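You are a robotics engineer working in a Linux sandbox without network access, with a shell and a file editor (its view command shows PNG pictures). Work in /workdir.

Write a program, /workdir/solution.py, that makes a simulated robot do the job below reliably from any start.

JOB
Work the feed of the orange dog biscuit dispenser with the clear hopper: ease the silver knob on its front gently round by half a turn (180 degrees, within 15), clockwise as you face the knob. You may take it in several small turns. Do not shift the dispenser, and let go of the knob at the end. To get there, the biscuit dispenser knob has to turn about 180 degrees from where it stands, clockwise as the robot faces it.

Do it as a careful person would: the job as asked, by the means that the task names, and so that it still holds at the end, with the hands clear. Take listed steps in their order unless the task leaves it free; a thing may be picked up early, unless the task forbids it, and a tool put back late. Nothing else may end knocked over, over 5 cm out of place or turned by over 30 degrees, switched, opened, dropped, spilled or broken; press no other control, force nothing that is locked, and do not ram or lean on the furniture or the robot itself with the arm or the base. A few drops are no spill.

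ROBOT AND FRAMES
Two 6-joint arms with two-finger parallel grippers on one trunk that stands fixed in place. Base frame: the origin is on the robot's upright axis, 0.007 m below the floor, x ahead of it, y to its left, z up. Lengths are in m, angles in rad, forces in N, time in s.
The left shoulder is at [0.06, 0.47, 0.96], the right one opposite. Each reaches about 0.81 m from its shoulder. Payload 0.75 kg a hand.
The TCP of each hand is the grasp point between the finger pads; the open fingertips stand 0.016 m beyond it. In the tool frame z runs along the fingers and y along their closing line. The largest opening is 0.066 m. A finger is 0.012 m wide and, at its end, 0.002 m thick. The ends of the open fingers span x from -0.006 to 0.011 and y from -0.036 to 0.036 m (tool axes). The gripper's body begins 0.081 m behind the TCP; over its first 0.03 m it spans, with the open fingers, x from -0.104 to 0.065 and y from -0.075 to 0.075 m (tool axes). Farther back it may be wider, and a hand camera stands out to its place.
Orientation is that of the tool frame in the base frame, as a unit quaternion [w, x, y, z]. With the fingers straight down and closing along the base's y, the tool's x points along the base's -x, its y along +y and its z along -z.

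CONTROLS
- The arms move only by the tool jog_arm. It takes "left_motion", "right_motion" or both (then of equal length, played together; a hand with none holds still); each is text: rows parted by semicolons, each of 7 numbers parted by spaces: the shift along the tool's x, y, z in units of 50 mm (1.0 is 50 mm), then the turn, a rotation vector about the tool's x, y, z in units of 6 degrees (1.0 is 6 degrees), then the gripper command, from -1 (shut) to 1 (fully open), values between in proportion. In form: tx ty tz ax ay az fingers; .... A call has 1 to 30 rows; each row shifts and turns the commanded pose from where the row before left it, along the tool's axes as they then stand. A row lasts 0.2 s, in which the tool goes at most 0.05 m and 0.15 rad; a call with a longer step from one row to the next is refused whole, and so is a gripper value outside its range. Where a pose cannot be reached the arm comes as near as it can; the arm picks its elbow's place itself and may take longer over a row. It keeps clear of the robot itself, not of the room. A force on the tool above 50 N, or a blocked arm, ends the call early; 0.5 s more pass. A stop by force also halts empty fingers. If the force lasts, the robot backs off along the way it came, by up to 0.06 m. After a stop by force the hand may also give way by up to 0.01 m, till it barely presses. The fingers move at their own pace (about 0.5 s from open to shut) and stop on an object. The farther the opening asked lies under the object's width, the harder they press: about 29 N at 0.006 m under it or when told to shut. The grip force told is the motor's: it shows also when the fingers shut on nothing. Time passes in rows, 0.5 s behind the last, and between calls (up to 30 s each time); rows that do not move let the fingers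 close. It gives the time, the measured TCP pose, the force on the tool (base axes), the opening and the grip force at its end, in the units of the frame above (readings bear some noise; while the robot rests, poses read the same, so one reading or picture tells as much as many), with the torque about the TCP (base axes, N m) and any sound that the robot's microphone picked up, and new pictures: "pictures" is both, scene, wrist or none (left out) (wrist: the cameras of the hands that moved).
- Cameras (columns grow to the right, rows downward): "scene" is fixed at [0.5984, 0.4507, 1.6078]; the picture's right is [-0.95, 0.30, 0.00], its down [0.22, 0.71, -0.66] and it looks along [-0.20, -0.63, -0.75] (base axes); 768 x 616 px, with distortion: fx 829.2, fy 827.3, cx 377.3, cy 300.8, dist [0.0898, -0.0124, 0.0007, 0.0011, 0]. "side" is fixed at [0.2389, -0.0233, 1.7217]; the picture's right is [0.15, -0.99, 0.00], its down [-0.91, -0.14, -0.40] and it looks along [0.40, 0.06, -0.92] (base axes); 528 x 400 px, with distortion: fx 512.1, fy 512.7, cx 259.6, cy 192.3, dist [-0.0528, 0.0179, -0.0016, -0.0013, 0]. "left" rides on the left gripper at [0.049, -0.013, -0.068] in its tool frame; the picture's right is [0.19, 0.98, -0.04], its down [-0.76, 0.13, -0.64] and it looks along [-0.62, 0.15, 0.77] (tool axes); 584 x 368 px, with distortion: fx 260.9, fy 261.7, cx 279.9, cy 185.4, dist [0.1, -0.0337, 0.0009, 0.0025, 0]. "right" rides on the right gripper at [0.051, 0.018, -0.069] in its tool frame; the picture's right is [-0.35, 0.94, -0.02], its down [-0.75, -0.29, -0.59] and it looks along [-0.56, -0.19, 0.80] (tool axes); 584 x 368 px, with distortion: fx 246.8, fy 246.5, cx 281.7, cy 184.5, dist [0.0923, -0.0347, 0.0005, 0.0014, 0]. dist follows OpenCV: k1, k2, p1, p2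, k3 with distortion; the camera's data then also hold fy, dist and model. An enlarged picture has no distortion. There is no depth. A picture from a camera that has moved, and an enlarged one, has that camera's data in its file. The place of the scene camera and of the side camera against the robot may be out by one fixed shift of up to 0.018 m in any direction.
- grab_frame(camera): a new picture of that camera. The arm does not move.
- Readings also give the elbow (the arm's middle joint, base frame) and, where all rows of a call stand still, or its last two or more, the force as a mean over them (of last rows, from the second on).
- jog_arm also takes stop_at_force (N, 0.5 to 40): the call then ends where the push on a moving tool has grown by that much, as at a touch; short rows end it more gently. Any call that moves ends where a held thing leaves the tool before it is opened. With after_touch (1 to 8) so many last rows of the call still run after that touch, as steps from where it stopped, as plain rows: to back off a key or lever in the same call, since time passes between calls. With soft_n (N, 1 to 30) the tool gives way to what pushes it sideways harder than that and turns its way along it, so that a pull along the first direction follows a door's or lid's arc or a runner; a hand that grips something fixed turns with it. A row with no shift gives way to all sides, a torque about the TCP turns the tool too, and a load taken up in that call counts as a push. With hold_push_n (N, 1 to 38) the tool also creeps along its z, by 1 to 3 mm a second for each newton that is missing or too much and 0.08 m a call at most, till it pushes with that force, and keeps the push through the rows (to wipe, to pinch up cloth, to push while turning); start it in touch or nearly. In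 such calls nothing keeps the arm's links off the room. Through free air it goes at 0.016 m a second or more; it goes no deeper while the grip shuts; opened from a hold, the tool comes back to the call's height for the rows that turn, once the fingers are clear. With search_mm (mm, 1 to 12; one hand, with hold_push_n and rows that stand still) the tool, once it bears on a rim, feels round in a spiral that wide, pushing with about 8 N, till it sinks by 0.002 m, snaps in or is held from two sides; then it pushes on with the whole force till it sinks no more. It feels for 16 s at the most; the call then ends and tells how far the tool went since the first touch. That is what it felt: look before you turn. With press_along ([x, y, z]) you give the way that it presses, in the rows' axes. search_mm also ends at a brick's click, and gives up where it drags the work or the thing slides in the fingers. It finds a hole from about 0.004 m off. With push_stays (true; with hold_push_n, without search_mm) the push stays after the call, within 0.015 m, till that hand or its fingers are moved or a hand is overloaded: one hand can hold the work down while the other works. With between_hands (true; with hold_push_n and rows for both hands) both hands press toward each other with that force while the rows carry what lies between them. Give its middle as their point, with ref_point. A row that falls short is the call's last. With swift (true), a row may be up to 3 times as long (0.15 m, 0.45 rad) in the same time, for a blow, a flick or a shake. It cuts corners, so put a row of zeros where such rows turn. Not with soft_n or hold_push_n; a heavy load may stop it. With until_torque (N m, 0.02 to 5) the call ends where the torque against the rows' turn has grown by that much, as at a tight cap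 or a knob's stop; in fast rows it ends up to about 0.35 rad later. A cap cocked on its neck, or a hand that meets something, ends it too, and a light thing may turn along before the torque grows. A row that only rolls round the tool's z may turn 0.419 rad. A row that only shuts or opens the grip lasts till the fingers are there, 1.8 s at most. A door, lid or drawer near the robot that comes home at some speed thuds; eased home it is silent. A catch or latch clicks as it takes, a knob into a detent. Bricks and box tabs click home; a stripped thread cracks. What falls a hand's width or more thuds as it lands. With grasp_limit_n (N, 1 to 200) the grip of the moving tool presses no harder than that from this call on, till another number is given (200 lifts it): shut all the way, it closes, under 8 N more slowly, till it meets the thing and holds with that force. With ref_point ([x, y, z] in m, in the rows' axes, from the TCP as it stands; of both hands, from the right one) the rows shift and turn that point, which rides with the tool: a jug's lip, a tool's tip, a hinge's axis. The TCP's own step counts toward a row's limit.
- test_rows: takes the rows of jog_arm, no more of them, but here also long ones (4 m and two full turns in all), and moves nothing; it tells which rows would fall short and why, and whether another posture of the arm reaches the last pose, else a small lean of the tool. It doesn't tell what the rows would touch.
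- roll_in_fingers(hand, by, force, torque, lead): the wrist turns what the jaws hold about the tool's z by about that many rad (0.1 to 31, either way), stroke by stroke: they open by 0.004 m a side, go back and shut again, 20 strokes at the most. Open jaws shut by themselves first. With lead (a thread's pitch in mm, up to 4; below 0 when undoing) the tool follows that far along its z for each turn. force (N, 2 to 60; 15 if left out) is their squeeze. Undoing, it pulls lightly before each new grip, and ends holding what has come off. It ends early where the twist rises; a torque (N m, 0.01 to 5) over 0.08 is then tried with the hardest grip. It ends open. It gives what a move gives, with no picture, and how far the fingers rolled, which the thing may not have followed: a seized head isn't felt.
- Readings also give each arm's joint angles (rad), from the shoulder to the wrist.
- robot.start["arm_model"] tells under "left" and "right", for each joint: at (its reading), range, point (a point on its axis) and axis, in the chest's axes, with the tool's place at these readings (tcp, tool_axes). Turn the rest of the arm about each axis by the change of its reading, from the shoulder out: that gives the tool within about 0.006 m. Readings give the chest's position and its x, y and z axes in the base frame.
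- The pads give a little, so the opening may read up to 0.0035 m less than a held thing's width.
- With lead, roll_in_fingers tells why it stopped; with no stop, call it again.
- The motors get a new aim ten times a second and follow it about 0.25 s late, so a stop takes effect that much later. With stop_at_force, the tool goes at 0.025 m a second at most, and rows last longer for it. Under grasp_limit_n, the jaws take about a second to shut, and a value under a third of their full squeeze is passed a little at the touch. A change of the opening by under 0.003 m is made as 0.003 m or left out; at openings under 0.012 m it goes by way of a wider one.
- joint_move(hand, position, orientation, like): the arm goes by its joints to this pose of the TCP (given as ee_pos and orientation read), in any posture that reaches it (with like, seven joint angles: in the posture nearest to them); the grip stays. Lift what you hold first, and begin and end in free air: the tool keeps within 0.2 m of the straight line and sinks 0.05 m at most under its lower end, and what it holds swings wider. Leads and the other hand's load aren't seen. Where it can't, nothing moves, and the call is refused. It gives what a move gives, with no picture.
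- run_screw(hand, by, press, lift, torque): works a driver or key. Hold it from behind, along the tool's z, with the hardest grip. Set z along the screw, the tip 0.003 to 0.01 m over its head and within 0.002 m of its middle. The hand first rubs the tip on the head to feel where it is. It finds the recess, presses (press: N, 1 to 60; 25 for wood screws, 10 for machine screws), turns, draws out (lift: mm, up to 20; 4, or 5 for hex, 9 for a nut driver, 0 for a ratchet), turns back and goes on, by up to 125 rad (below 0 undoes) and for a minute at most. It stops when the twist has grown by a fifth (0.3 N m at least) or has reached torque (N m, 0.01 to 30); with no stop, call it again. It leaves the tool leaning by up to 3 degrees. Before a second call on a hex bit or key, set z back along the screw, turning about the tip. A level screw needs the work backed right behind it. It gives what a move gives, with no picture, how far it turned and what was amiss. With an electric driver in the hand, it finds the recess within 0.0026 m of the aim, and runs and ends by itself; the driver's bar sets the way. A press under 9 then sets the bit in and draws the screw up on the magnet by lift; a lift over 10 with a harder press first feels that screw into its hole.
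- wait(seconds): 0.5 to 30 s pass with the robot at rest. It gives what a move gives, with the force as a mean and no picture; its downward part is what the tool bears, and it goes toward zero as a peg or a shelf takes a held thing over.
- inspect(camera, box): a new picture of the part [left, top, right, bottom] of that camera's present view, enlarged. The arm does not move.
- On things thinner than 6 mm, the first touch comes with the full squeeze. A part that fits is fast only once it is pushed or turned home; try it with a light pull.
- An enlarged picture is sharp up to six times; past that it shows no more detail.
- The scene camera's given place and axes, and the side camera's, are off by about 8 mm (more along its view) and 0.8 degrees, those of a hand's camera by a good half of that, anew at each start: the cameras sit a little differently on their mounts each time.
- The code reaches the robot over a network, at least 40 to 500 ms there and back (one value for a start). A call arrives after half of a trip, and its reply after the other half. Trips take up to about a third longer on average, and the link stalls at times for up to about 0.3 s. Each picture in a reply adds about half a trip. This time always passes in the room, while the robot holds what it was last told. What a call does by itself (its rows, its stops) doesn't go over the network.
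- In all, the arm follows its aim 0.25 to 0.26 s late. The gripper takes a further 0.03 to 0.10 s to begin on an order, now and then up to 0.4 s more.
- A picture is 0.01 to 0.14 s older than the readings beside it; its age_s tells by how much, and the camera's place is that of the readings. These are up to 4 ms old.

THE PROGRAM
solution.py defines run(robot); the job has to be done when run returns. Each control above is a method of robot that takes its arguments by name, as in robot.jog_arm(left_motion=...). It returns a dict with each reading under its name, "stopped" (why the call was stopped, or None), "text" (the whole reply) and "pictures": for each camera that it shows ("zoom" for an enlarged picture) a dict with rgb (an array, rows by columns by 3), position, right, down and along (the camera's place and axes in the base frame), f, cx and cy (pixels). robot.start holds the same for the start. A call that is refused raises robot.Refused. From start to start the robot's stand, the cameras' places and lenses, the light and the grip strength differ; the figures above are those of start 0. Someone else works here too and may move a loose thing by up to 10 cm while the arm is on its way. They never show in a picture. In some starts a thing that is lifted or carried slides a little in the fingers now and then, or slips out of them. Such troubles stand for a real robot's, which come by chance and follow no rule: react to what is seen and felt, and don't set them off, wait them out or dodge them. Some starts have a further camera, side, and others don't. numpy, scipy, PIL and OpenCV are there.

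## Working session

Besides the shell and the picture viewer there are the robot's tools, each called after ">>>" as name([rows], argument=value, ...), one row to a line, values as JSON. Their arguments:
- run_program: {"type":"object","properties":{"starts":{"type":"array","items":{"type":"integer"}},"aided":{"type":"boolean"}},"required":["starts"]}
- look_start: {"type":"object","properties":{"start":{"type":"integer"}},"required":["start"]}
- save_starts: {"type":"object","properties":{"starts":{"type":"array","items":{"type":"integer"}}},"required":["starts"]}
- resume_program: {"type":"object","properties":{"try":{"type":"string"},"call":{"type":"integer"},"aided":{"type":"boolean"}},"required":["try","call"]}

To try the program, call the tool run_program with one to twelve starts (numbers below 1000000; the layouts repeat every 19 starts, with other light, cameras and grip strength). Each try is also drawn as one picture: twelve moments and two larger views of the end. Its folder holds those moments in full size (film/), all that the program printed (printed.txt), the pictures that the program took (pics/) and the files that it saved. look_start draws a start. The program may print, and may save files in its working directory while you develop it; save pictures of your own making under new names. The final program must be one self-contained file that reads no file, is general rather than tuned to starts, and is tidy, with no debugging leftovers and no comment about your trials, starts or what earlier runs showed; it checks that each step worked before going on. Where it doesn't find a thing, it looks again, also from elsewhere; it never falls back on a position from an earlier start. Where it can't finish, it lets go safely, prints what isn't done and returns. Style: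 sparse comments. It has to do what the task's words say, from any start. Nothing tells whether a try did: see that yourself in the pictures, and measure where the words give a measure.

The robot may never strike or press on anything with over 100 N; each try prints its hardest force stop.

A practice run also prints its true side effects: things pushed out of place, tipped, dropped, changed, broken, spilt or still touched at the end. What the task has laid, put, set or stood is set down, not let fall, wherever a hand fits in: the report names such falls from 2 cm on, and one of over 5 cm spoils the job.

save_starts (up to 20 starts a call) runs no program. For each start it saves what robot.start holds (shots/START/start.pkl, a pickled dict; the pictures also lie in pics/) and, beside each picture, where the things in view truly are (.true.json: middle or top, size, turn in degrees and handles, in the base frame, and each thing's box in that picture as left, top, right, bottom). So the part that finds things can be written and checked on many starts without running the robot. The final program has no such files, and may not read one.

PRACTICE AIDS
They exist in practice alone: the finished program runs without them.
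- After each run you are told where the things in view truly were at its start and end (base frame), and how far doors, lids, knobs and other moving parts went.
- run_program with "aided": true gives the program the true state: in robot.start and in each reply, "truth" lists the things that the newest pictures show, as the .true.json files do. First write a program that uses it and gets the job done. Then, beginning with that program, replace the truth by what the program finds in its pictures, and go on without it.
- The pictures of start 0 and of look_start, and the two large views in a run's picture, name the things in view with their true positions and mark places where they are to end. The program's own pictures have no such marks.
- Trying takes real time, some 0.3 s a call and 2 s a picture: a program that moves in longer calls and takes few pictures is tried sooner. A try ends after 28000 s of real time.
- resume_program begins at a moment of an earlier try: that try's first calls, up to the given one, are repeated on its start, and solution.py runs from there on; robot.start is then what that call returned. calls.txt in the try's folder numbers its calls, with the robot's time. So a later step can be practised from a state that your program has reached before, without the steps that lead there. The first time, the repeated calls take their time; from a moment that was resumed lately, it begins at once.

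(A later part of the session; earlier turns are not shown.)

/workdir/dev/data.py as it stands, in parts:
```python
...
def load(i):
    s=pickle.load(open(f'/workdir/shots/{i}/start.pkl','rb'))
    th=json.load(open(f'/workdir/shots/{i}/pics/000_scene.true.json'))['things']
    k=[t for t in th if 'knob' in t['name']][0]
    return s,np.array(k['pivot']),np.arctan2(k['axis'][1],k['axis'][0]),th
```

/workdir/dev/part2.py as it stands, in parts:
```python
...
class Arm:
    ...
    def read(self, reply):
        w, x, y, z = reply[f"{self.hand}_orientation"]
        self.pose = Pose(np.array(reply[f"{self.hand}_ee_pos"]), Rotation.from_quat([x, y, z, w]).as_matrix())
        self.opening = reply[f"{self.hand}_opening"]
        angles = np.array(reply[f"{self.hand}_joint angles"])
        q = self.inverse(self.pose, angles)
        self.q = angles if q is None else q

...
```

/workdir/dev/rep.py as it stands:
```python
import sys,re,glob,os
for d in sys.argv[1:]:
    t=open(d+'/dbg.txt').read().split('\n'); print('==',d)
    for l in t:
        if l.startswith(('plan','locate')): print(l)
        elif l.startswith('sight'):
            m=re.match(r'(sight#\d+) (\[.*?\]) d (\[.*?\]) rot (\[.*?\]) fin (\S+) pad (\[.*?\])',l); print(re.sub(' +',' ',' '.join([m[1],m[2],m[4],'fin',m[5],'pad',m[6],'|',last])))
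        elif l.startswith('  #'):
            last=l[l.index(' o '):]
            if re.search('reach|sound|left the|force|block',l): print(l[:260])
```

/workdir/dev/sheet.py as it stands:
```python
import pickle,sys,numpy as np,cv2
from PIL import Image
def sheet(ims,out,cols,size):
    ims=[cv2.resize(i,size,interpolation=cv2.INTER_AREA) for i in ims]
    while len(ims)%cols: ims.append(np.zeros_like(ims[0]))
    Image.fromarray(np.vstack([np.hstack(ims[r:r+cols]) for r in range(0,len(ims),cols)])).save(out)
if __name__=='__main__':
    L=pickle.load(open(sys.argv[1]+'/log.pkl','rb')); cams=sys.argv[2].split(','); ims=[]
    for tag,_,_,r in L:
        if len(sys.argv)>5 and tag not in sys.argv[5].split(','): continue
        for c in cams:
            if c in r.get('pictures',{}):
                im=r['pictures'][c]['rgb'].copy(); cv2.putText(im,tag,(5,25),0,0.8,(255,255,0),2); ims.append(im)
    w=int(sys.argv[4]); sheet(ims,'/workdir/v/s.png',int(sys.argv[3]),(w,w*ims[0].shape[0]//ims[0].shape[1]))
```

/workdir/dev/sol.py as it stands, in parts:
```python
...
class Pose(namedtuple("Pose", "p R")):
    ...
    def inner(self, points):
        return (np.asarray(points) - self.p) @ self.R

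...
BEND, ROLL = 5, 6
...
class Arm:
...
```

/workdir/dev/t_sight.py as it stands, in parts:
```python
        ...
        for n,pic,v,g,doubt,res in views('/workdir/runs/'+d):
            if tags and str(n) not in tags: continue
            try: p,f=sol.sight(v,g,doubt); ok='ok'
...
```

>>> run_program(starts=[100,111,95,96,109,110])

```text
start 100: the program ran to its end; ended at 59 s after 36 calls; force stops 0; side effects: none; picture: runs/011_start100/film.png
truly, at the start (base frame, m): biscuit dispenser knob middle [0.494, 0.016, 0.967], turned to -0.0 degrees (shut 0.0, open 360.0); sown seed pot middle [0.344, -0.12, 0.902], turned 80.0 degrees; sown seed pot middle [0.462, -0.238, 0.902], turned 118.0 degrees; bottle capper bell middle [0.537, 0.266, 1.13], slid to 0.0 (shut 0.0, open 0.02); biscuit dispenser middle [0.514, 0.023, 1.03], turned -73.0 degrees; heated propagator switch middle [0.551, -0.266, 0.901], turned to -12.0 degrees (shut -12.0, open 12.0); bottle capper lever middle [0.489, 0.26, 1.361], turned to -0.0 degrees (shut 0.0, open 50.0); cider bottle middle [0.489, 0.416, 0.967], turned -105.0 degrees; sown seed pot middle [0.442, -0.426, 0.902], turned 152.0 degrees; heated propagator lid middle [0.684, -0.25, 0.989], turned to -0.0 degrees (shut 0.0, open 62.0)
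truly, at the end (base frame, m): biscuit dispenser knob middle [0.494, 0.017, 0.967], turned to 180.3 degrees (shut 0.0, open 360.0); biscuit dispenser middle [0.514, 0.023, 1.03], turned -73.0 degrees; sown seed pot middle [0.344, -0.12, 0.902], turned 80.0 degrees; bottle capper bell middle [0.537, 0.266, 1.13], slid to 0.0 (shut 0.0, open 0.02); sown seed pot middle [0.462, -0.238, 0.902], turned 118.0 degrees; bottle capper lever middle [0.489, 0.26, 1.361], turned to -0.0 degrees (shut 0.0, open 50.0); cider bottle middle [0.489, 0.416, 0.967], turned -105.0 degrees; heated propagator switch middle [0.551, -0.266, 0.901], turned to -12.0 degrees (shut -12.0, open 12.0); cider bottle middle [0.495, 0.511, 0.967], turned -64.0 degrees; heated propagator lid middle [0.684, -0.25, 0.989], turned to -0.0 degrees (shut 0.0, open 62.0)
truly, parts that move: biscuit dispenser knob turns from 0 (shut) to 360 (open) degrees: -0 at the start, -0 to 180.3 on the way, 180.3 at the end; bottle capper bell slides from 0 (shut) to 20 (open) mm: 0 at the start, 0 to 0 on the way, 0 at the end; heated propagator switch turns from -12 (shut) to 12 (open) degrees: -12 at the start, -12 to -12 on the way, -12 at the end; bottle capper lever turns from 0 (shut) to 50 (open) degrees: -0 at the start, -0 to -0 on the way, -0 at the end; heated propagator lid turns from 0 (shut) to 62 (open) degrees: -0 at the start, -0 to -0 on the way, -0 at the end
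Done: the knob is turned 181 degrees clockwise and released.

start 111: the program ran to its end; ended at 148 s after 75 calls; force stops 0; side effects: none; picture: runs/011_start111/film.png
truly, at the start (base frame, m): biscuit dispenser knob middle [0.727, 0.037, 0.977], turned to 0.0 degrees (shut 0.0, open 360.0); sown seed pot middle [0.563, -0.211, 0.912], turned 42.0 degrees; sown seed pot middle [0.599, -0.092, 0.912], turned 82.0 degrees
truly, at the end (base frame, m): biscuit dispenser knob middle [0.729, 0.036, 0.977], turned to 185.2 degrees (shut 0.0, open 360.0); biscuit dispenser middle [0.75, 0.034, 1.039], turned -95.0 degrees; sown seed pot middle [0.599, -0.092, 0.912], turned 82.0 degrees; sown seed pot middle [0.563, -0.211, 0.912], turned 42.0 degrees; cider bottle middle [0.79, 0.386, 0.977], turned -74.0 degrees; heated propagator switch middle [0.756, -0.265, 0.911], turned to -12.0 degrees (shut -12.0, open 12.0)
truly, parts that move: biscuit dispenser knob turns from 0 (shut) to 360 (open) degrees: 0 at the start, 0 to 185.2 on the way, 185.2 at the end; heated propagator switch turns from -12 (shut) to 12 (open) degrees: -12 at the start, -12 to -12 on the way, -12 at the end; bottle capper bell slides from 0 (shut) to 20 (open) mm: 0 at the start, 0 to 0 on the way, 0 at the end; bottle capper lever turns from 0 (shut) to 50 (open) degrees: -0 at the start, -0 to -0 on the way, -0 at the end; heated propagator lid turns from 0 (shut) to 62 (open) degrees: -0 at the start, -0 to -0 on the way, -0 at the end
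Starting over: the hand camera does not show the knob where it was expected.
Starting over: the hand camera does not show the knob where it was expected.
Done: the knob is turned 184 degrees clockwise and released.

start 95: the program ran to its end; ended at 52 s after 32 calls; force stops 0; side effects: none; picture: runs/011_start95/film.png
truly, at the start (base frame, m): biscuit dispenser knob middle [0.687, -0.014, 0.982], turned to 0.0 degrees (shut 0.0, open 360.0); sown seed pot middle [0.546, -0.181, 0.917], turned 96.0 degrees; sown seed pot middle [0.559, -0.308, 0.917], turned 88.0 degrees
truly, at the end (base frame, m): biscuit dispenser knob middle [0.687, -0.014, 0.982], turned to 178.5 degrees (shut 0.0, open 360.0); biscuit dispenser middle [0.707, -0.021, 1.044], turned -109.0 degrees; sown seed pot middle [0.546, -0.181, 0.917], turned 96.0 degrees; bottle capper lever middle [0.72, 0.198, 1.375], turned to -0.0 degrees (shut 0.0, open 50.0); cider bottle middle [0.764, 0.328, 0.982], turned -135.0 degrees; sown seed pot middle [0.559, -0.308, 0.917], turned 88.0 degrees; cider bottle middle [0.866, 0.309, 0.982], turned -107.0 degrees
truly, parts that move: biscuit dispenser knob turns from 0 (shut) to 360 (open) degrees: 0 at the start, 0 to 178.5 on the way, 178.5 at the end; bottle capper lever turns from 0 (shut) to 50 (open) degrees: -0 at the start, -0 to -0 on the way, -0 at the end; bottle capper bell slides from 0 (shut) to 20 (open) mm: 0 at the start, 0 to 0 on the way, 0 at the end; heated propagator switch turns from -12 (shut) to 12 (open) degrees: -12 at the start, -12 to -12 on the way, -12 at the end; heated propagator lid turns from 0 (shut) to 62 (open) degrees: -0 at the start, -0 to -0 on the way, -0 at the end
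Done: the knob is turned 180 degrees clockwise and released.

start 96: the program ran to its end; ended at 98 s after 57 calls; force stops 0; side effects: none; picture: runs/011_start96/film.png
truly, at the start (base frame, m): biscuit dispenser knob middle [0.722, -0.021, 0.976], turned to 0.0 degrees (shut 0.0, open 360.0); sown seed pot middle [0.546, -0.297, 0.911], turned 80.0 degrees; sown seed pot middle [0.644, -0.225, 0.911], turned 106.0 degrees
truly, at the end (base frame, m): biscuit dispenser knob middle [0.722, -0.021, 0.976], turned to 180.9 degrees (shut 0.0, open 360.0); biscuit dispenser middle [0.742, -0.015, 1.038], turned -74.0 degrees; sown seed pot middle [0.644, -0.225, 0.911], turned 106.0 degrees; sown seed pot middle [0.546, -0.297, 0.911], turned 80.0 degrees; heated propagator switch middle [0.742, -0.323, 0.91], turned to -12.0 degrees (shut -12.0, open 12.0); bottle capper bell middle [0.791, 0.207, 1.138], slid to 0.0 (shut 0.0, open 0.02); heated propagator lid middle [0.876, -0.322, 0.998], turned to -0.0 degrees (shut 0.0, open 62.0); sown seed pot middle [0.644, -0.414, 0.911], turned 71.0 degrees; bottle capper lever middle [0.743, 0.207, 1.37], turned to -0.0 degrees (shut 0.0, open 50.0); heated propagator middle [0.862, -0.322, 0.886], turned -90.0 degrees
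truly, parts that move: biscuit dispenser knob turns from 0 (shut) to 360 (open) degrees: 0 at the start, 0 to 181 on the way, 180.9 at the end; heated propagator switch turns from -12 (shut) to 12 (open) degrees: -12 at the start, -12 to -12 on the way, -12 at the end; heated propagator lid turns from 0 (shut) to 62 (open) degrees: -0 at the start, -0 to -0 on the way, -0 at the end; bottle capper lever turns from 0 (shut) to 50 (open) degrees: -0 at the start, -0 to -0 on the way, -0 at the end; bottle capper bell slides from 0 (shut) to 20 (open) mm: 0 at the start, 0 to 0 on the way, 0 at the end
Starting over: the hand camera does not show the knob where it was expected.
Starting over: the hand camera does not show the knob where it was expected.
Starting over: the hand camera does not show the knob where it was expected.
Done: the knob is turned 180 degrees clockwise and released.

start 109: the program ran to its end; ended at 58 s after 30 calls; force stops 0; side effects: none; picture: runs/011_start109/film.png
truly, at the start (base frame, m): biscuit dispenser knob middle [0.727, 0.075, 0.972], turned to -0.0 degrees (shut 0.0, open 360.0); sown seed pot middle [0.566, -0.123, 0.907], turned 120.0 degrees; bottle capper bell middle [0.774, 0.291, 1.134], slid to 0.0 (shut 0.0, open 0.02); sown seed pot middle [0.653, -0.207, 0.907], turned 118.0 degrees
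truly, at the end (base frame, m): biscuit dispenser knob middle [0.728, 0.075, 0.972], turned to 180.4 degrees (shut 0.0, open 360.0); biscuit dispenser middle [0.749, 0.075, 1.034], turned -92.0 degrees; bottle capper bell middle [0.774, 0.291, 1.134], slid to 0.0 (shut 0.0, open 0.02); sown seed pot middle [0.566, -0.123, 0.907], turned 120.0 degrees; bottle capper lever middle [0.726, 0.288, 1.365], turned to -0.0 degrees (shut 0.0, open 50.0); sown seed pot middle [0.653, -0.207, 0.907], turned 118.0 degrees; cider bottle middle [0.775, 0.411, 0.972], turned -105.0 degrees
truly, parts that move: biscuit dispenser knob turns from 0 (shut) to 360 (open) degrees: -0 at the start, -0 to 180.4 on the way, 180.4 at the end; bottle capper bell slides from 0 (shut) to 20 (open) mm: 0 at the start, 0 to 0 on the way, 0 at the end; bottle capper lever turns from 0 (shut) to 50 (open) degrees: -0 at the start, -0 to -0 on the way, -0 at the end; heated propagator switch turns from -12 (shut) to 12 (open) degrees: -12 at the start, -12 to -12 on the way, -12 at the end; heated propagator lid turns from 0 (shut) to 62 (open) degrees: -0 at the start, -0 to -0 on the way, -0 at the end
Done: the knob is turned 180 degrees clockwise and released.

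start 110: the program ran to its end; ended at 69 s after 28 calls; force stops 0; side effects: none; picture: runs/011_start110/film.png
truly, at the start (base frame, m): biscuit dispenser knob middle [0.628, -0.084, 0.981], turned to -0.0 degrees (shut 0.0, open 360.0); sown seed pot middle [0.448, -0.349, 0.916], turned 115.0 degrees; sown seed pot middle [0.549, -0.259, 0.916], turned 94.0 degrees; sown seed pot middle [0.498, -0.472, 0.916], turned 127.0 degrees; heated propagator switch middle [0.62, -0.391, 0.915], turned to -12.0 degrees (shut -12.0, open 12.0); biscuit dispenser middle [0.648, -0.091, 1.044], turned -108.0 degrees; heated propagator lid middle [0.753, -0.406, 1.003], turned to -0.0 degrees (shut 0.0, open 62.0)
truly, at the end (base frame, m): biscuit dispenser knob middle [0.628, -0.084, 0.981], turned to -0.0 degrees (shut 0.0, open 360.0); biscuit dispenser middle [0.648, -0.091, 1.044], turned -108.0 degrees; sown seed pot middle [0.549, -0.259, 0.916], turned 94.0 degrees; sown seed pot middle [0.448, -0.349, 0.916], turned 115.0 degrees; bottle capper bell middle [0.729, 0.13, 1.144], slid to 0.0 (shut 0.0, open 0.02); heated propagator switch middle [0.62, -0.391, 0.915], turned to -12.0 degrees (shut -12.0, open 12.0); bottle capper lever middle [0.681, 0.135, 1.375], turned to -0.0 degrees (shut 0.0, open 50.0); sown seed pot middle [0.498, -0.472, 0.916], turned 127.0 degrees
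truly, parts that move: biscuit dispenser knob turns from 0 (shut) to 360 (open) degrees: -0 at the start, -0 to -0 on the way, -0 at the end; heated propagator switch turns from -12 (shut) to 12 (open) degrees: -12 at the start, -12 to -12 on the way, -12 at the end; heated propagator lid turns from 0 (shut) to 62 (open) degrees: -0 at the start, -0 to -0 on the way, -0 at the end; bottle capper bell slides from 0 (shut) to 20 (open) mm: 0 at the start, 0 to 0 on the way, 0 at the end; bottle capper lever turns from 0 (shut) to 50 (open) degrees: -0 at the start, -0 to -0 on the way, -0 at the end
Starting over: the hand camera does not show the knob where it was expected.
Starting over: the hand camera does not show the knob where it was expected.
Starting over: the hand camera does not show the knob where it was expected.
Starting over: the hand camera does not show the knob where it was expected.
Starting over: the hand camera does not show the knob where it was expected.
Not done: the knob is turned about 0 of 180 degrees; the hand camera does not show the knob where it was expected.
```

```bash
cd /workdir/dev && export OMP_NUM_THREADS=1 && python3 - <<'E'
s=open('t_sight.py').read()
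s=s.replace("if tags and str(n) not in tags: continue","if tags and str(n) not in tags and not ('F' in tags and res is None): continue")
open('t_sight.py','w').write(s)
E
python3 t_sight.py 011_start111,F 011_start96,F 011_start110,F; grep -h "calib\|locate" ../runs/011_start110/dbg.txt | head
```

```text
011_start111 20 FAIL [736.2  45.3 977.2] [-0.1  0.5  0.9] [-1.5  0.6 -4.8] [[11, 26], [53, 78]] 1.0 3.7 [-17.2  -1.    1.4]
011_start111 35 FAIL [736.2  45.  976.7] [ 0.1 -0.6  2.4] [-0.9  1.2 -5. ] [[13, 29], [49, 53]] 1.5 3.3 [-18.9  -0.4  -2.9]
011_start96 33 FAIL [735.9 -25.1 973.9] [ 0.2 -0.3 -0.1] [-6.7 -1.1 15.1] [[13, 17], [7, 7]] 1.5 2.1 [-16.7   3.9   0.6]
011_start96 41 FAIL [761.3 -20.7 974.6] [31.7 -5.7 -8.9] [-3.9 -3.7 20. ] [[34, 43], [16, 51]] 1.0 25.1 [-176.1  -14.   132.5]
011_start96 47 FAIL [759.3 -20.4 974.6] [ 38.3 -16.   17.3] [-2.9 -2.1 17.8] [[33, 47], [14, 55]] -2.0 34.1 [-181.1   -9.4  110.9]
011_start110 6 FAIL [655.9 -95.1 958.6] [ 28.   -3.5 -24.4] [  1.8   0.1 -14.9] [[39, 40], [6, 6]] 1.0 19.6 [-182.2  -43.9  146.1]
011_start110 11 FAIL [654.7 -95.4 958.6] [ 26.7  -3.7 -24.2] [  1.7   0.  -15. ] [[39, 40], [5, 5]] 1.0 18.3 [-181.   -43.8  146. ]
011_start110 17 FAIL [654.8 -95.  959. ] [ 25.9  -2.7 -23.3] [  1.7  -0.2 -16.1] [[40, 40], [3, 5]] 0.0 19.9 [-179.2  -45.7  145.2]
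011_start110 22 FAIL [656.1 -94.6 958.6] [ 28.1  -2.8 -24. ] [  1.8  -0.  -14.8] [[40, 40], [6, 6]] 1.5 20.2 [-182.5  -43.8  145.5]
011_start110 28 FAIL [652.7 -95.1 960.5] [ 23.2  -2.6 -21.4] [  0.2  -1.  -16.1] [[38, 38], [4, 6]] 1.5 18.2 [-173.8  -48.2  144.7]
locate (array([627.9, -91.7, 983. ]), np.float64(-18.1))
calib [ 1.4 -0.8  0.2] [ 0.2 -0.  -0.2]
locate (array([628. , -91.7, 982.9]), np.float64(-18.1))
calib [ 1.4 -0.9  0.3] [ 0.3 -0.1 -0.2]
locate (array([628.9, -92.3, 982.4]), np.float64(-19.1))
calib [ 1.5 -0.8  0.2] [ 0.3 -0.  -0.2]
locate (array([628. , -91.7, 982.7]), np.float64(-18.1))
calib [ 1.6 -0.9  0.2] [ 0.2 -0.  -0.3]
locate (array([629.5, -92.5, 981.8]), np.float64(-19.2))
calib [ 1.5 -1.   0. ] [ 0.3  0.  -0.3]
```

View /workdir/v/s.png

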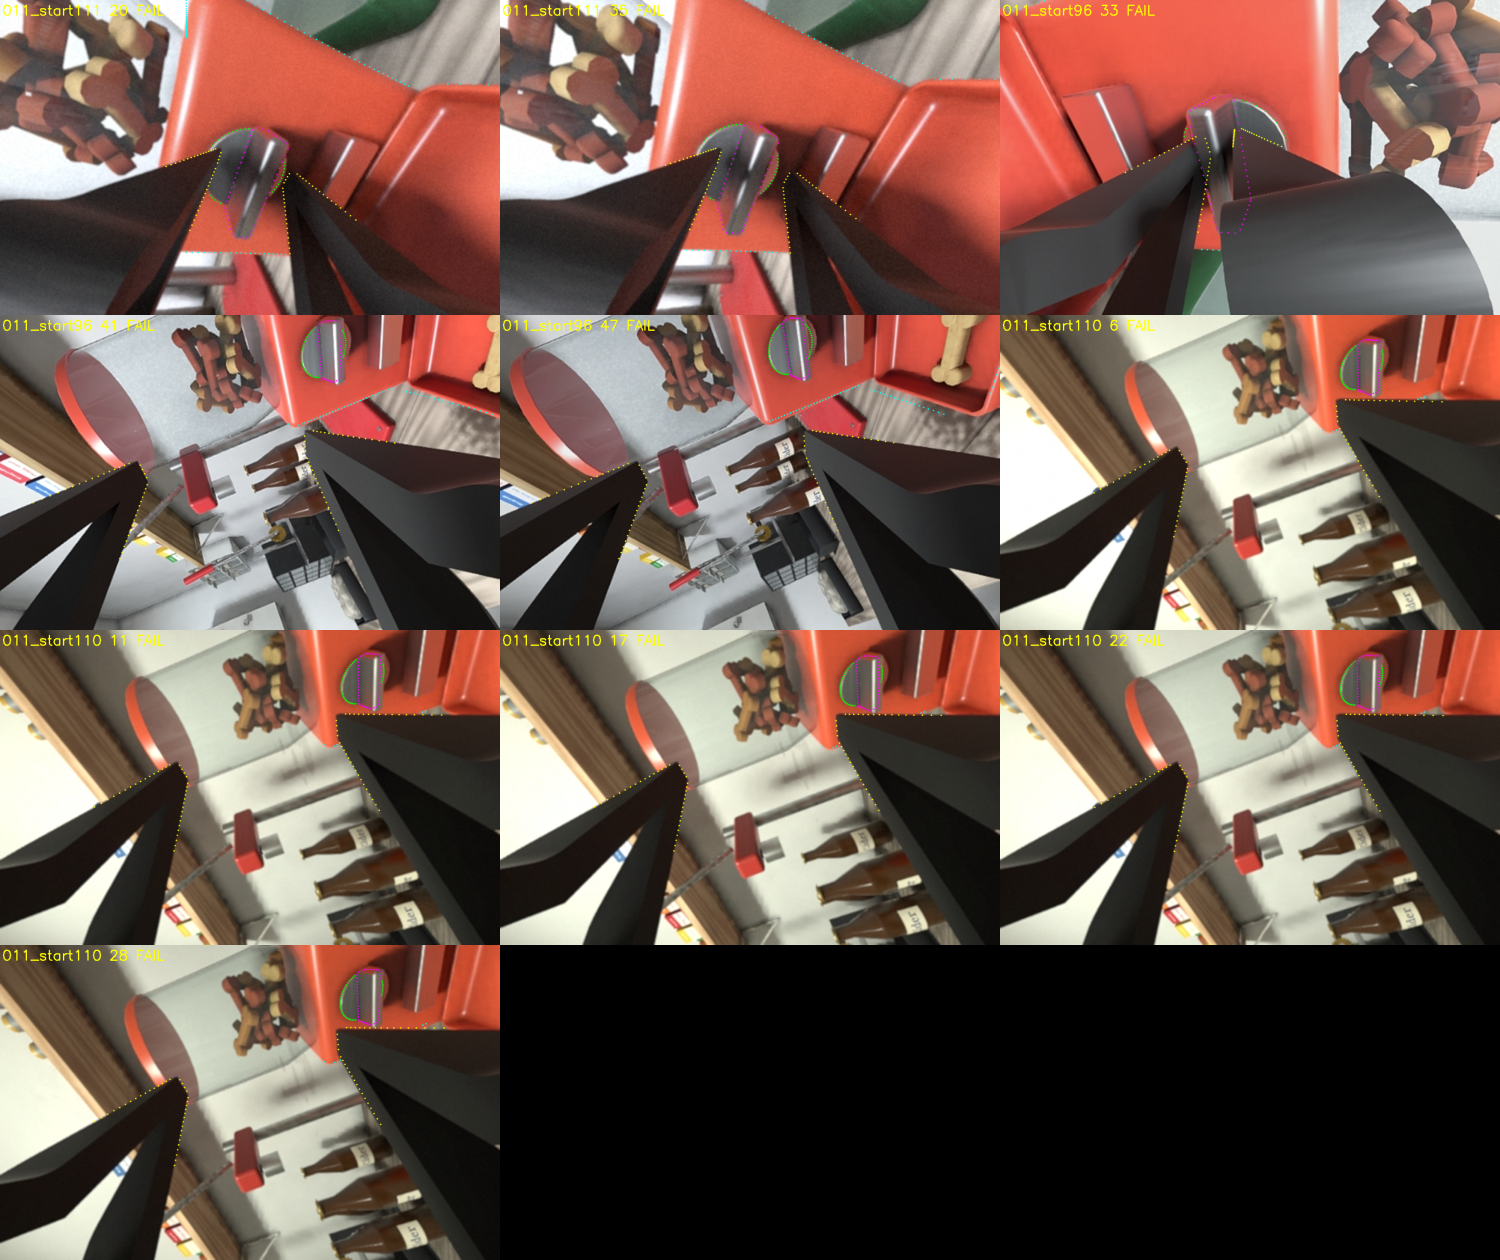

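```bash
cd /workdir && python3 dev/rep.py runs/011_start111 runs/011_start96 | cut -c1-110; grep calib runs/011_start111/dbg.txt | head -4;  grep calib runs/011_start96/dbg.txt | head -4
```

```text
== runs/011_start111
locate (array([731.5,  31. , 979.6]), np.float64(-5.1))
plan left -16 12 [0.67, 1.05, 0.0, 0.63, -1.24, 0.3, 1.31] [-95.1 112. ]
sight#6 [734. 44.9 970.8] [-0.5 2.4 -4.7] fin 0.5 pad [-158.2 23.7 119.6] | o 0.066 0.1 
sight#8 [736.4 48.6 971.1] [-0.4 2. -4.1] fin 0.0 pad [-124.6 23.9 42.3] | o 0.066 0.0 
plan left -14 12 [0.65, 1.04, 0.0, 0.66, -1.22, 0.34, 1.32] [-94.6 112. ]
sight#10 [736.2 48.5 971.9] [-0.8 2.3 -3.7] fin 0.0 pad [-74.9 17.2 7.3] | o 0.0361 0.0 
sight#12 [735.9 46.5 973.6] [-1.1 1.9 -3.6] fin 0.5 pad [-45.9 10.2 4.3] | o 0.0361 0.1 
sight#14 [736.1 45.2 976.7] [-1.3 1.5 -4.7] fin 1.0 pad [-18.5 1.1 -3.8] | o 0.0361 0.1 
sight#16 [735.9 44.8 976.2] [-1.5 0.1 -4.4] fin 0.5 pad [-16.6 0.7 3.7] | o 0.0361 0.0 
sight#18 [736.3 44.8 976.3] [-1.3 1.6 -4.4] fin 1.0 pad [-18.4 -0.4 -2.2] | o 0.0361 0.0 
locate (array([731.6,  31.1, 979.5]), np.float64(-5.1))
plan left -16 12 [0.67, 1.05, 0.0, 0.63, -1.24, 0.3, 1.31] [-95.1 112. ]
sight#27 [733.5 45.2 970.3] [-0.6 2.7 -4.5] fin 0.5 pad [-157.7 25.1 119.7] | o 0.066 0.1 
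sight#29 [735.4 48.5 970.1] [-0.3 1.6 -4.5] fin 0.0 pad [-125. 25.7 47.8] | o 0.066 0.1 
plan left -14 12 [0.65, 1.03, 0.0, 0.69, -1.28, 0.33, 1.38] [-91.4 112. ]
sight#31 [736.1 48. 972.1] [-0.4 2.1 -4.2] fin 0.5 pad [-74.8 16.8 9.6] | o 0.0361 0.1 
sight#33 [736.1 45.7 974.4] [-0.8 1.5 -4.3] fin 0.0 pad [-46.9 8.1 3.1] | o 0.0361 0.0 
locate (array([716.8,   9.5, 963.8]), np.float64(-6.9))
plan left -14 12 [0.71, 1.09, 0.0, 0.61, -1.32, 0.34, 1.4] [-90. 112.]
sight#43 [734.2 46. 968.9] [-0.4 2.6 -4.5] fin 0.5 pad [-169. 3.6 105.8] | o 0.066 0.0 
sight#45 [735. 48.4 970. ] [-0.4 1.6 -4.6] fin 0.0 pad [-122.6 24.9 43.9] | o 0.066 0.1 
plan left -14 12 [0.65, 1.03, 0.0, 0.69, -1.28, 0.32, 1.38] [-91.1 112. ]
sight#47 [736. 47.7 972.4] [-0.4 1.8 -4.4] fin 0.5 pad [-76.9 16.8 7.5] | o 0.0361 0.0 
sight#49 [736. 45.9 974.2] [-0.8 1.2 -4.2] fin 0.5 pad [-46.2 8. 4.4] | o 0.0361 0.1 
sight#51 [736. 44.7 976.6] [-0.8 1. -4.8] fin 1.0 pad [-19. 1.6 -3.1] | o 0.0361 0.0 
sight#53 [736.6 45. 976. ] [-0.8 1.1 -4.6] fin 1.5 pad [-17.6 -0.3 3.1] | o 0.0361 0.1 
sight#55 [736.2 44.5 976. ] [-0.7 1. -4.7] fin 0.5 pad [-16.8 2.5 1.1] | o 0.0361 0.1 
sight#57 [736.2 44.7 976.4] [-0.8 1. -4.8] fin 1.0 pad [-17.9 0.7 -4.9] | o 0.0361 0.1 
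sight#59 [736.3 44.6 976. ] [-0.8 0.9 -4.7] fin 1.5 pad [-17.5 -0.7 0.1] | o 0.0361 0.1 
sight#62 [735.9 45.5 976.6] [-0.9 0.5 -4.6] fin None pad [-17. -1.1 -1. ] | o 0.0101 18.0 
sight#64 [737. 45.3 976.3] [-0.8 1.1 -4.9] fin 80.5 pad [-17.3 0.7 -1.7] | o 0.0126 10.0 
sight#66 [737.5 45.2 976.7] [-0.8 0.6 -5.5] fin -44.5 pad [-17.3 1.9 -1.3] | o 0.0138 9.4 
sight#68 [737.9 45.2 976.6] [-1.1 1.1 -5.1] fin -4.0 pad [-17. 1.4 0.3] | o 0.012 8.8 
sight#70 [737.6 45.2 976.7] [-1.1 1.2 -5.2] fin -0.5 pad [-16.7 1.3 0.4] | o 0.0117 9.7 
sight#74 [739.6 45.9 973.8] [-0.5 1.9 -5.7] fin 4.5 pad [-76.1 12.2 16.1] | o 0.0357 0.2 
== runs/011_start96
locate (array([729.5, -15.1, 983.1]), np.float64(16.4))
plan right 6 10 [0.68, 1.11, 0.0, 0.53, -1.2, 0.3, 1.24] [-112.    99.2]
sight#6 [758.9 -21.9 974.8] [-4.4 -3.4 19.7] fin 0.5 pad [-174.5 -16. 129.7] | o 0.0661 0.0 
sight#8 [736. -17.2 984.5] [-5.5 -3.9 17.2] fin 0.0 pad [-102.8 -30.3 28. ] | o 0.0661 0.1 
plan right 8 12 [0.66, 1.12, 0.0, 0.5, -1.1, 0.26, 1.03] [-112.   111.4]
sight#10 [736. -18.6 983. ] [-6.1 -3.4 16.6] fin 0.5 pad [-74.6 -7. 9.4] | o 0.036 0.1 
sight#12 [736.2 -21.5 979.1] [-6.4 -2.6 16. ] fin 0.5 pad [-45.3 -1.6 9.7] | o 0.036 0.0 
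sight#14 [736.9 -26. 974.4] [-6.8 -2.2 15.8] fin 0.5 pad [-17.8 3.4 3.2] | o 0.036 0.1 
sight#16 [736.8 -25.5 973.6] [-6.8 -1.9 15.9] fin 0.5 pad [-16.4 -0.8 0.3] | o 0.036 0.0 
sight#19 [736.3 -25.6 973. ] [-6.9 -1.4 15.7] fin 45.0 pad [-14.8 -1.8 -1.9] | o 0.0126 11.3 
sight#21 [736. -24.9 972.8] [-6.9 -0.9 15.7] fin 89.0 pad [-15.5 -0.5 -3.7] | o 0.0123 10.8 
sight#23 [736.1 -24.8 973.6] [-6.8 -1.5 15.3] fin -50.5 pad [-16.2 2.1 -4.1] | o 0.0123 11.3 
sight#25 [735.8 -24.7 974.1] [-7. -0.8 15.3] fin -12.0 pad [-17. 5.1 -2.2] | o 0.0154 10.6 
sight#27 [735.8 -24.7 974.3] [-6.5 -1.7 14.9] fin 10.5 pad [-16.9 4.8 -0.5] | o 0.015 10.4 
sight#29 [735.8 -25.1 974.1] [-6.6 -1.6 15.1] fin 2.5 pad [-16.6 4.2 0.1] | o 0.0129 10.3 
sight#31 [735.7 -24.8 974. ] [-7. -1.3 15.2] fin 3.0 pad [-16.6 3.5 0.4] | o 0.0123 10.3 
locate (array([729.7, -15. , 983.5]), np.float64(16.2))
plan right 6 10 [0.68, 1.11, 0.0, 0.52, -1.19, 0.31, 1.23] [-112.    99.9]
locate (array([721. ,  -4.4, 957.3]), np.float64(17.3))
plan right 6 14 [0.69, 1.13, 0.0, 0.53, -1.04, 0.32, 1.1] [-112.   107.2]
locate (array([729.7, -15. , 983.9]), np.float64(16.2))
plan right 6 10 [0.68, 1.11, 0.0, 0.52, -1.18, 0.31, 1.23] [-112.   100.1]
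sight#52 [766.2 -19.1 977.1] [-4.9 -3.9 19.8] fin 1.0 pad [-181.3 -16.3 129.7] | o 0.0661 0.1 
sight#54 [743.1 -18.7 982.7] [-6.8 -3.6 17.8] fin 1.0 pad [-96. -24.7 34.3] | o 0.0661 0.0 
plan right 12 10 [0.62, 1.14, 0.0, 0.49, -0.88, 0.15, 0.78] [-112.  112.]
sight#56 [735.6 -14.6 983.8] [-5.5 -4. 17.5] fin 1.0 pad [-71. -17.5 8.3] | o 0.036 0.0 
calib [-1.   1.2 -4. ] [ 0.1 -0.5 -0.1]
calib [-1.1  1.3 -4. ] [ 0.1 -0.3  0. ]
calib [-1.   1.7 -4.1] [ 0.7 -0.3  0.6]
calib [-1.2  1.6 -4.1] [ 0.5 -0.4  0.2]
calib [ 3.7 -1.  -0.1] [ 0.1  0.4 -0.1]
calib [ 3.8 -0.8 -0. ] [ 0.2  0.4 -0. ]
calib [ 3.9 -0.8  0.1] [0.2 0.4 0. ]
calib [ 3.9 -0.8 -0.1] [ 0.1  0.3 -0.1]
```

```bash
cd /workdir && grep -n "move err\|sight" runs/011_start111/dbg.txt | sed -n 28,42p | cut -c1-150; cd dev; python3 - <<'E'
import pickle,numpy as np
from sol import *
np.set_printoptions(precision=1,suppress=True,linewidth=200)
L=pickle.load(open('../runs/011_start111/log.pkl','rb'))
class R: pass
r=R(); r.start=L[0][3]; a=Arm(r,'left')
print(a.home_pose.inner(a.points[BEND])*1000)
for tag,k,n,rep in L[46:60]:
    if n=='jog_arm':
        a.read(rep)
        rows=np.array([[float(x) for x in row.split()] for row in k['left_motion'].split(';')])
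        print(tag,a.q*1000,np.array(rep['left_joint angles'])*1000); print((rows*[50,50,50,6,6,6,1])[:4])
E
```

```text
68:move err [0.8 1.3 0.3] [ 33.4 -11.2  -8.7] [[-3, 3], [-48, -9], [-10, 2], [-20, 7], [-2, 4]]
70:sight#45 [735.   48.4 970. ] d [0.7 2.4 1.1] rot [-0.4  1.6 -4.6] fin 0.0 pad [-122.6   24.9   43.9]
73:move err [-0.8  1.3 -2.2] [ 33.6 -11.2  -8.4] [[-3, 3], [-48, -7], [-18, 2], [-20, 1], [-3, 4]]
75:sight#47 [736.   47.7 972.4] d [ 1.  -0.7  2.4] rot [-0.4  1.8 -4.4] fin 0.5 pad [-76.9  16.8   7.5]
77:move err [ 0.3 -1.1 -0.6] [18.  -6.3 -4.8] [[-2, 3], [-48, -10], [-14, 2], [-20, 5], [2, 4]]
78:sight#49 [736.   45.9 974.2] d [ 0.  -1.7  1.7] rot [-0.8  1.2 -4.2] fin 0.5 pad [-46.2   8.    4.4]
80:move err [-0.6  0.6 -0.7] [ 0.2  0.1 -0.2] [[-1, 3], [-48, -4], [-28, 2], [-20, 17], [2, 9]]
81:sight#51 [736.   44.7 976.6] d [ 0.  -1.2  2.5] rot [-0.8  1.  -4.8] fin 1.0 pad [-19.    1.6  -3.1]
83:move err [ 1.5 -0.2  2.1] [ 2.3 -1.7 -0.3] [[-1, 3], [-48, -4], [-28, 2], [9, 17], [-2, 9]]
84:sight#53 [736.6  45.  976. ] d [ 0.5  0.3 -0.6] rot [-0.8  1.1 -4.6] fin 1.5 pad [-17.6  -0.3   3.1]
86:move err [1.2 1.8 1.2] [ 0.2 -0.1  0.7] [[-1, 3], [-48, -4], [-28, 2], [9, 6], [-2, -5]]
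87:sight#55 [736.2  44.5 976. ] d [-0.4 -0.5  0.1] rot [-0.7  1.  -4.7] fin 0.5 pad [-16.8   2.5   1.1]
89:move err [-0.2  1.  -4.4] [0.1 0.2 0.1] [[-1, 3], [-48, -4], [-28, 2], [9, 24], [-1, -5]]
90:sight#57 [736.2  44.7 976.4] d [-0.   0.2  0.4] rot [-0.8  1.  -4.8] fin 1.0 pad [-17.9   0.7  -4.9]
92:move err [-0.2 -0.5 -0.2] [ 0.3 -0.1 -0.2] [[-1, 3], [-48, -4], [-28, 2], [14, 24], [2, -5]]
[  -0.1    0.1 -199.7]
46 [  684.8   749.7     0.   1186.7 -1871.5   360.8  2973.1] [  684.   749.     0.  1189. -1873.   360.  2974.]
[[-0.  -0.   0.   0.  -0.   0.8  0.1]
 [ 1.8  3.   9.   0.2 -0.  -0.1  0.1]
 [ 1.8  3.   9.   0.2 -0.   0.3  0.1]
 [ 1.8  3.   9.   0.2 -0.1  0.2  0.1]]
48 [  668.2   879.8     0.    951.5 -1608.8   325.5  2979.2] [  668.   880.     0.   953. -1606.   326.  2978.]
[[ 0.   0.   0.   0.   0.   0.   0.1]
 [-0.3 -0.8  5.1  0.  -0.  -2.3  0.1]
 [-0.2 -0.9  5.1  0.  -0.  -2.4  0.1]
 [-0.2 -0.9  5.1  0.  -0.  -2.6  0.1]]
50 [  654.3  1036.6     0.    670.7 -1270.9   331.6  2960.1] [  654.  1037.     0.   670. -1271.   333.  2960.]
[[-0.  -0.   0.   0.  -0.   0.3  0.1]
 [ 0.  -0.2  3.6  0.1 -0.1 -2.1  0.1]
 [ 0.  -0.2  3.6  0.1 -0.1 -2.2  0.1]
 [ 0.  -0.2  3.6  0.1 -0.1 -2.4  0.1]]
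52 [  654.9  1045.3     0.    655.6 -1346.3   325.9  2981.4] [  654.  1044.     0.   656. -1347.   326.  2983.]
[[ 0.9 -2.6 -0.   0.7  0.2  1.2  0.1]
 [ 0.7 -1.6 -0.   0.5  0.2  0.4  0.1]
 [ 0.7 -1.6 -0.   0.5  0.2  1.3  0.1]
 [ 0.   0.   0.   0.   0.   0.   0.1]]
54 [  655.3  1048.9     0.    644.6 -1287.    344.1  2921.9] [  654.  1047.     0.   649. -1299.   340.  2936.]
[[-2.1  0.8 -0.  -0.2 -0.6  0.4  0.1]
 [-0.   1.6 -0.  -0.5 -0.  -0.4  0.1]
 [-0.   1.6 -0.  -0.5 -0.   0.   0.1]
 [ 0.   0.   0.   0.   0.   0.   0.1]]
56 [  654.7  1049.2     0.    655.7 -1277.3   331.8  2915.8] [  654.  1049.     0.   658. -1283.   332.  2922.]
[[-0.7  0.2 -0.  -0.  -0.2  0.   0.1]
 [ 1.4  0.6 -0.  -0.2  0.4 -0.   0.1]
 [ 1.4  0.6 -0.  -0.2  0.4 -0.   0.1]
 [ 0.   0.   0.   0.   0.   0.   0.1]]
58 [  654.7  1048.8     0.    657.5 -1352.7   320.6  2981.8] [  654.  1049.     0.   658. -1349.   321.  2978.]
[[-0.2 -0.9 -0.   0.3 -0.1  0.1  0.1]
 [ 0.3 -2.4 -0.   0.7  0.1  0.   0.1]
 [ 0.3 -2.4 -0.   0.7  0.1  0.5  0.1]
 [ 0.   0.   0.   0.   0.   0.   0.1]]
```

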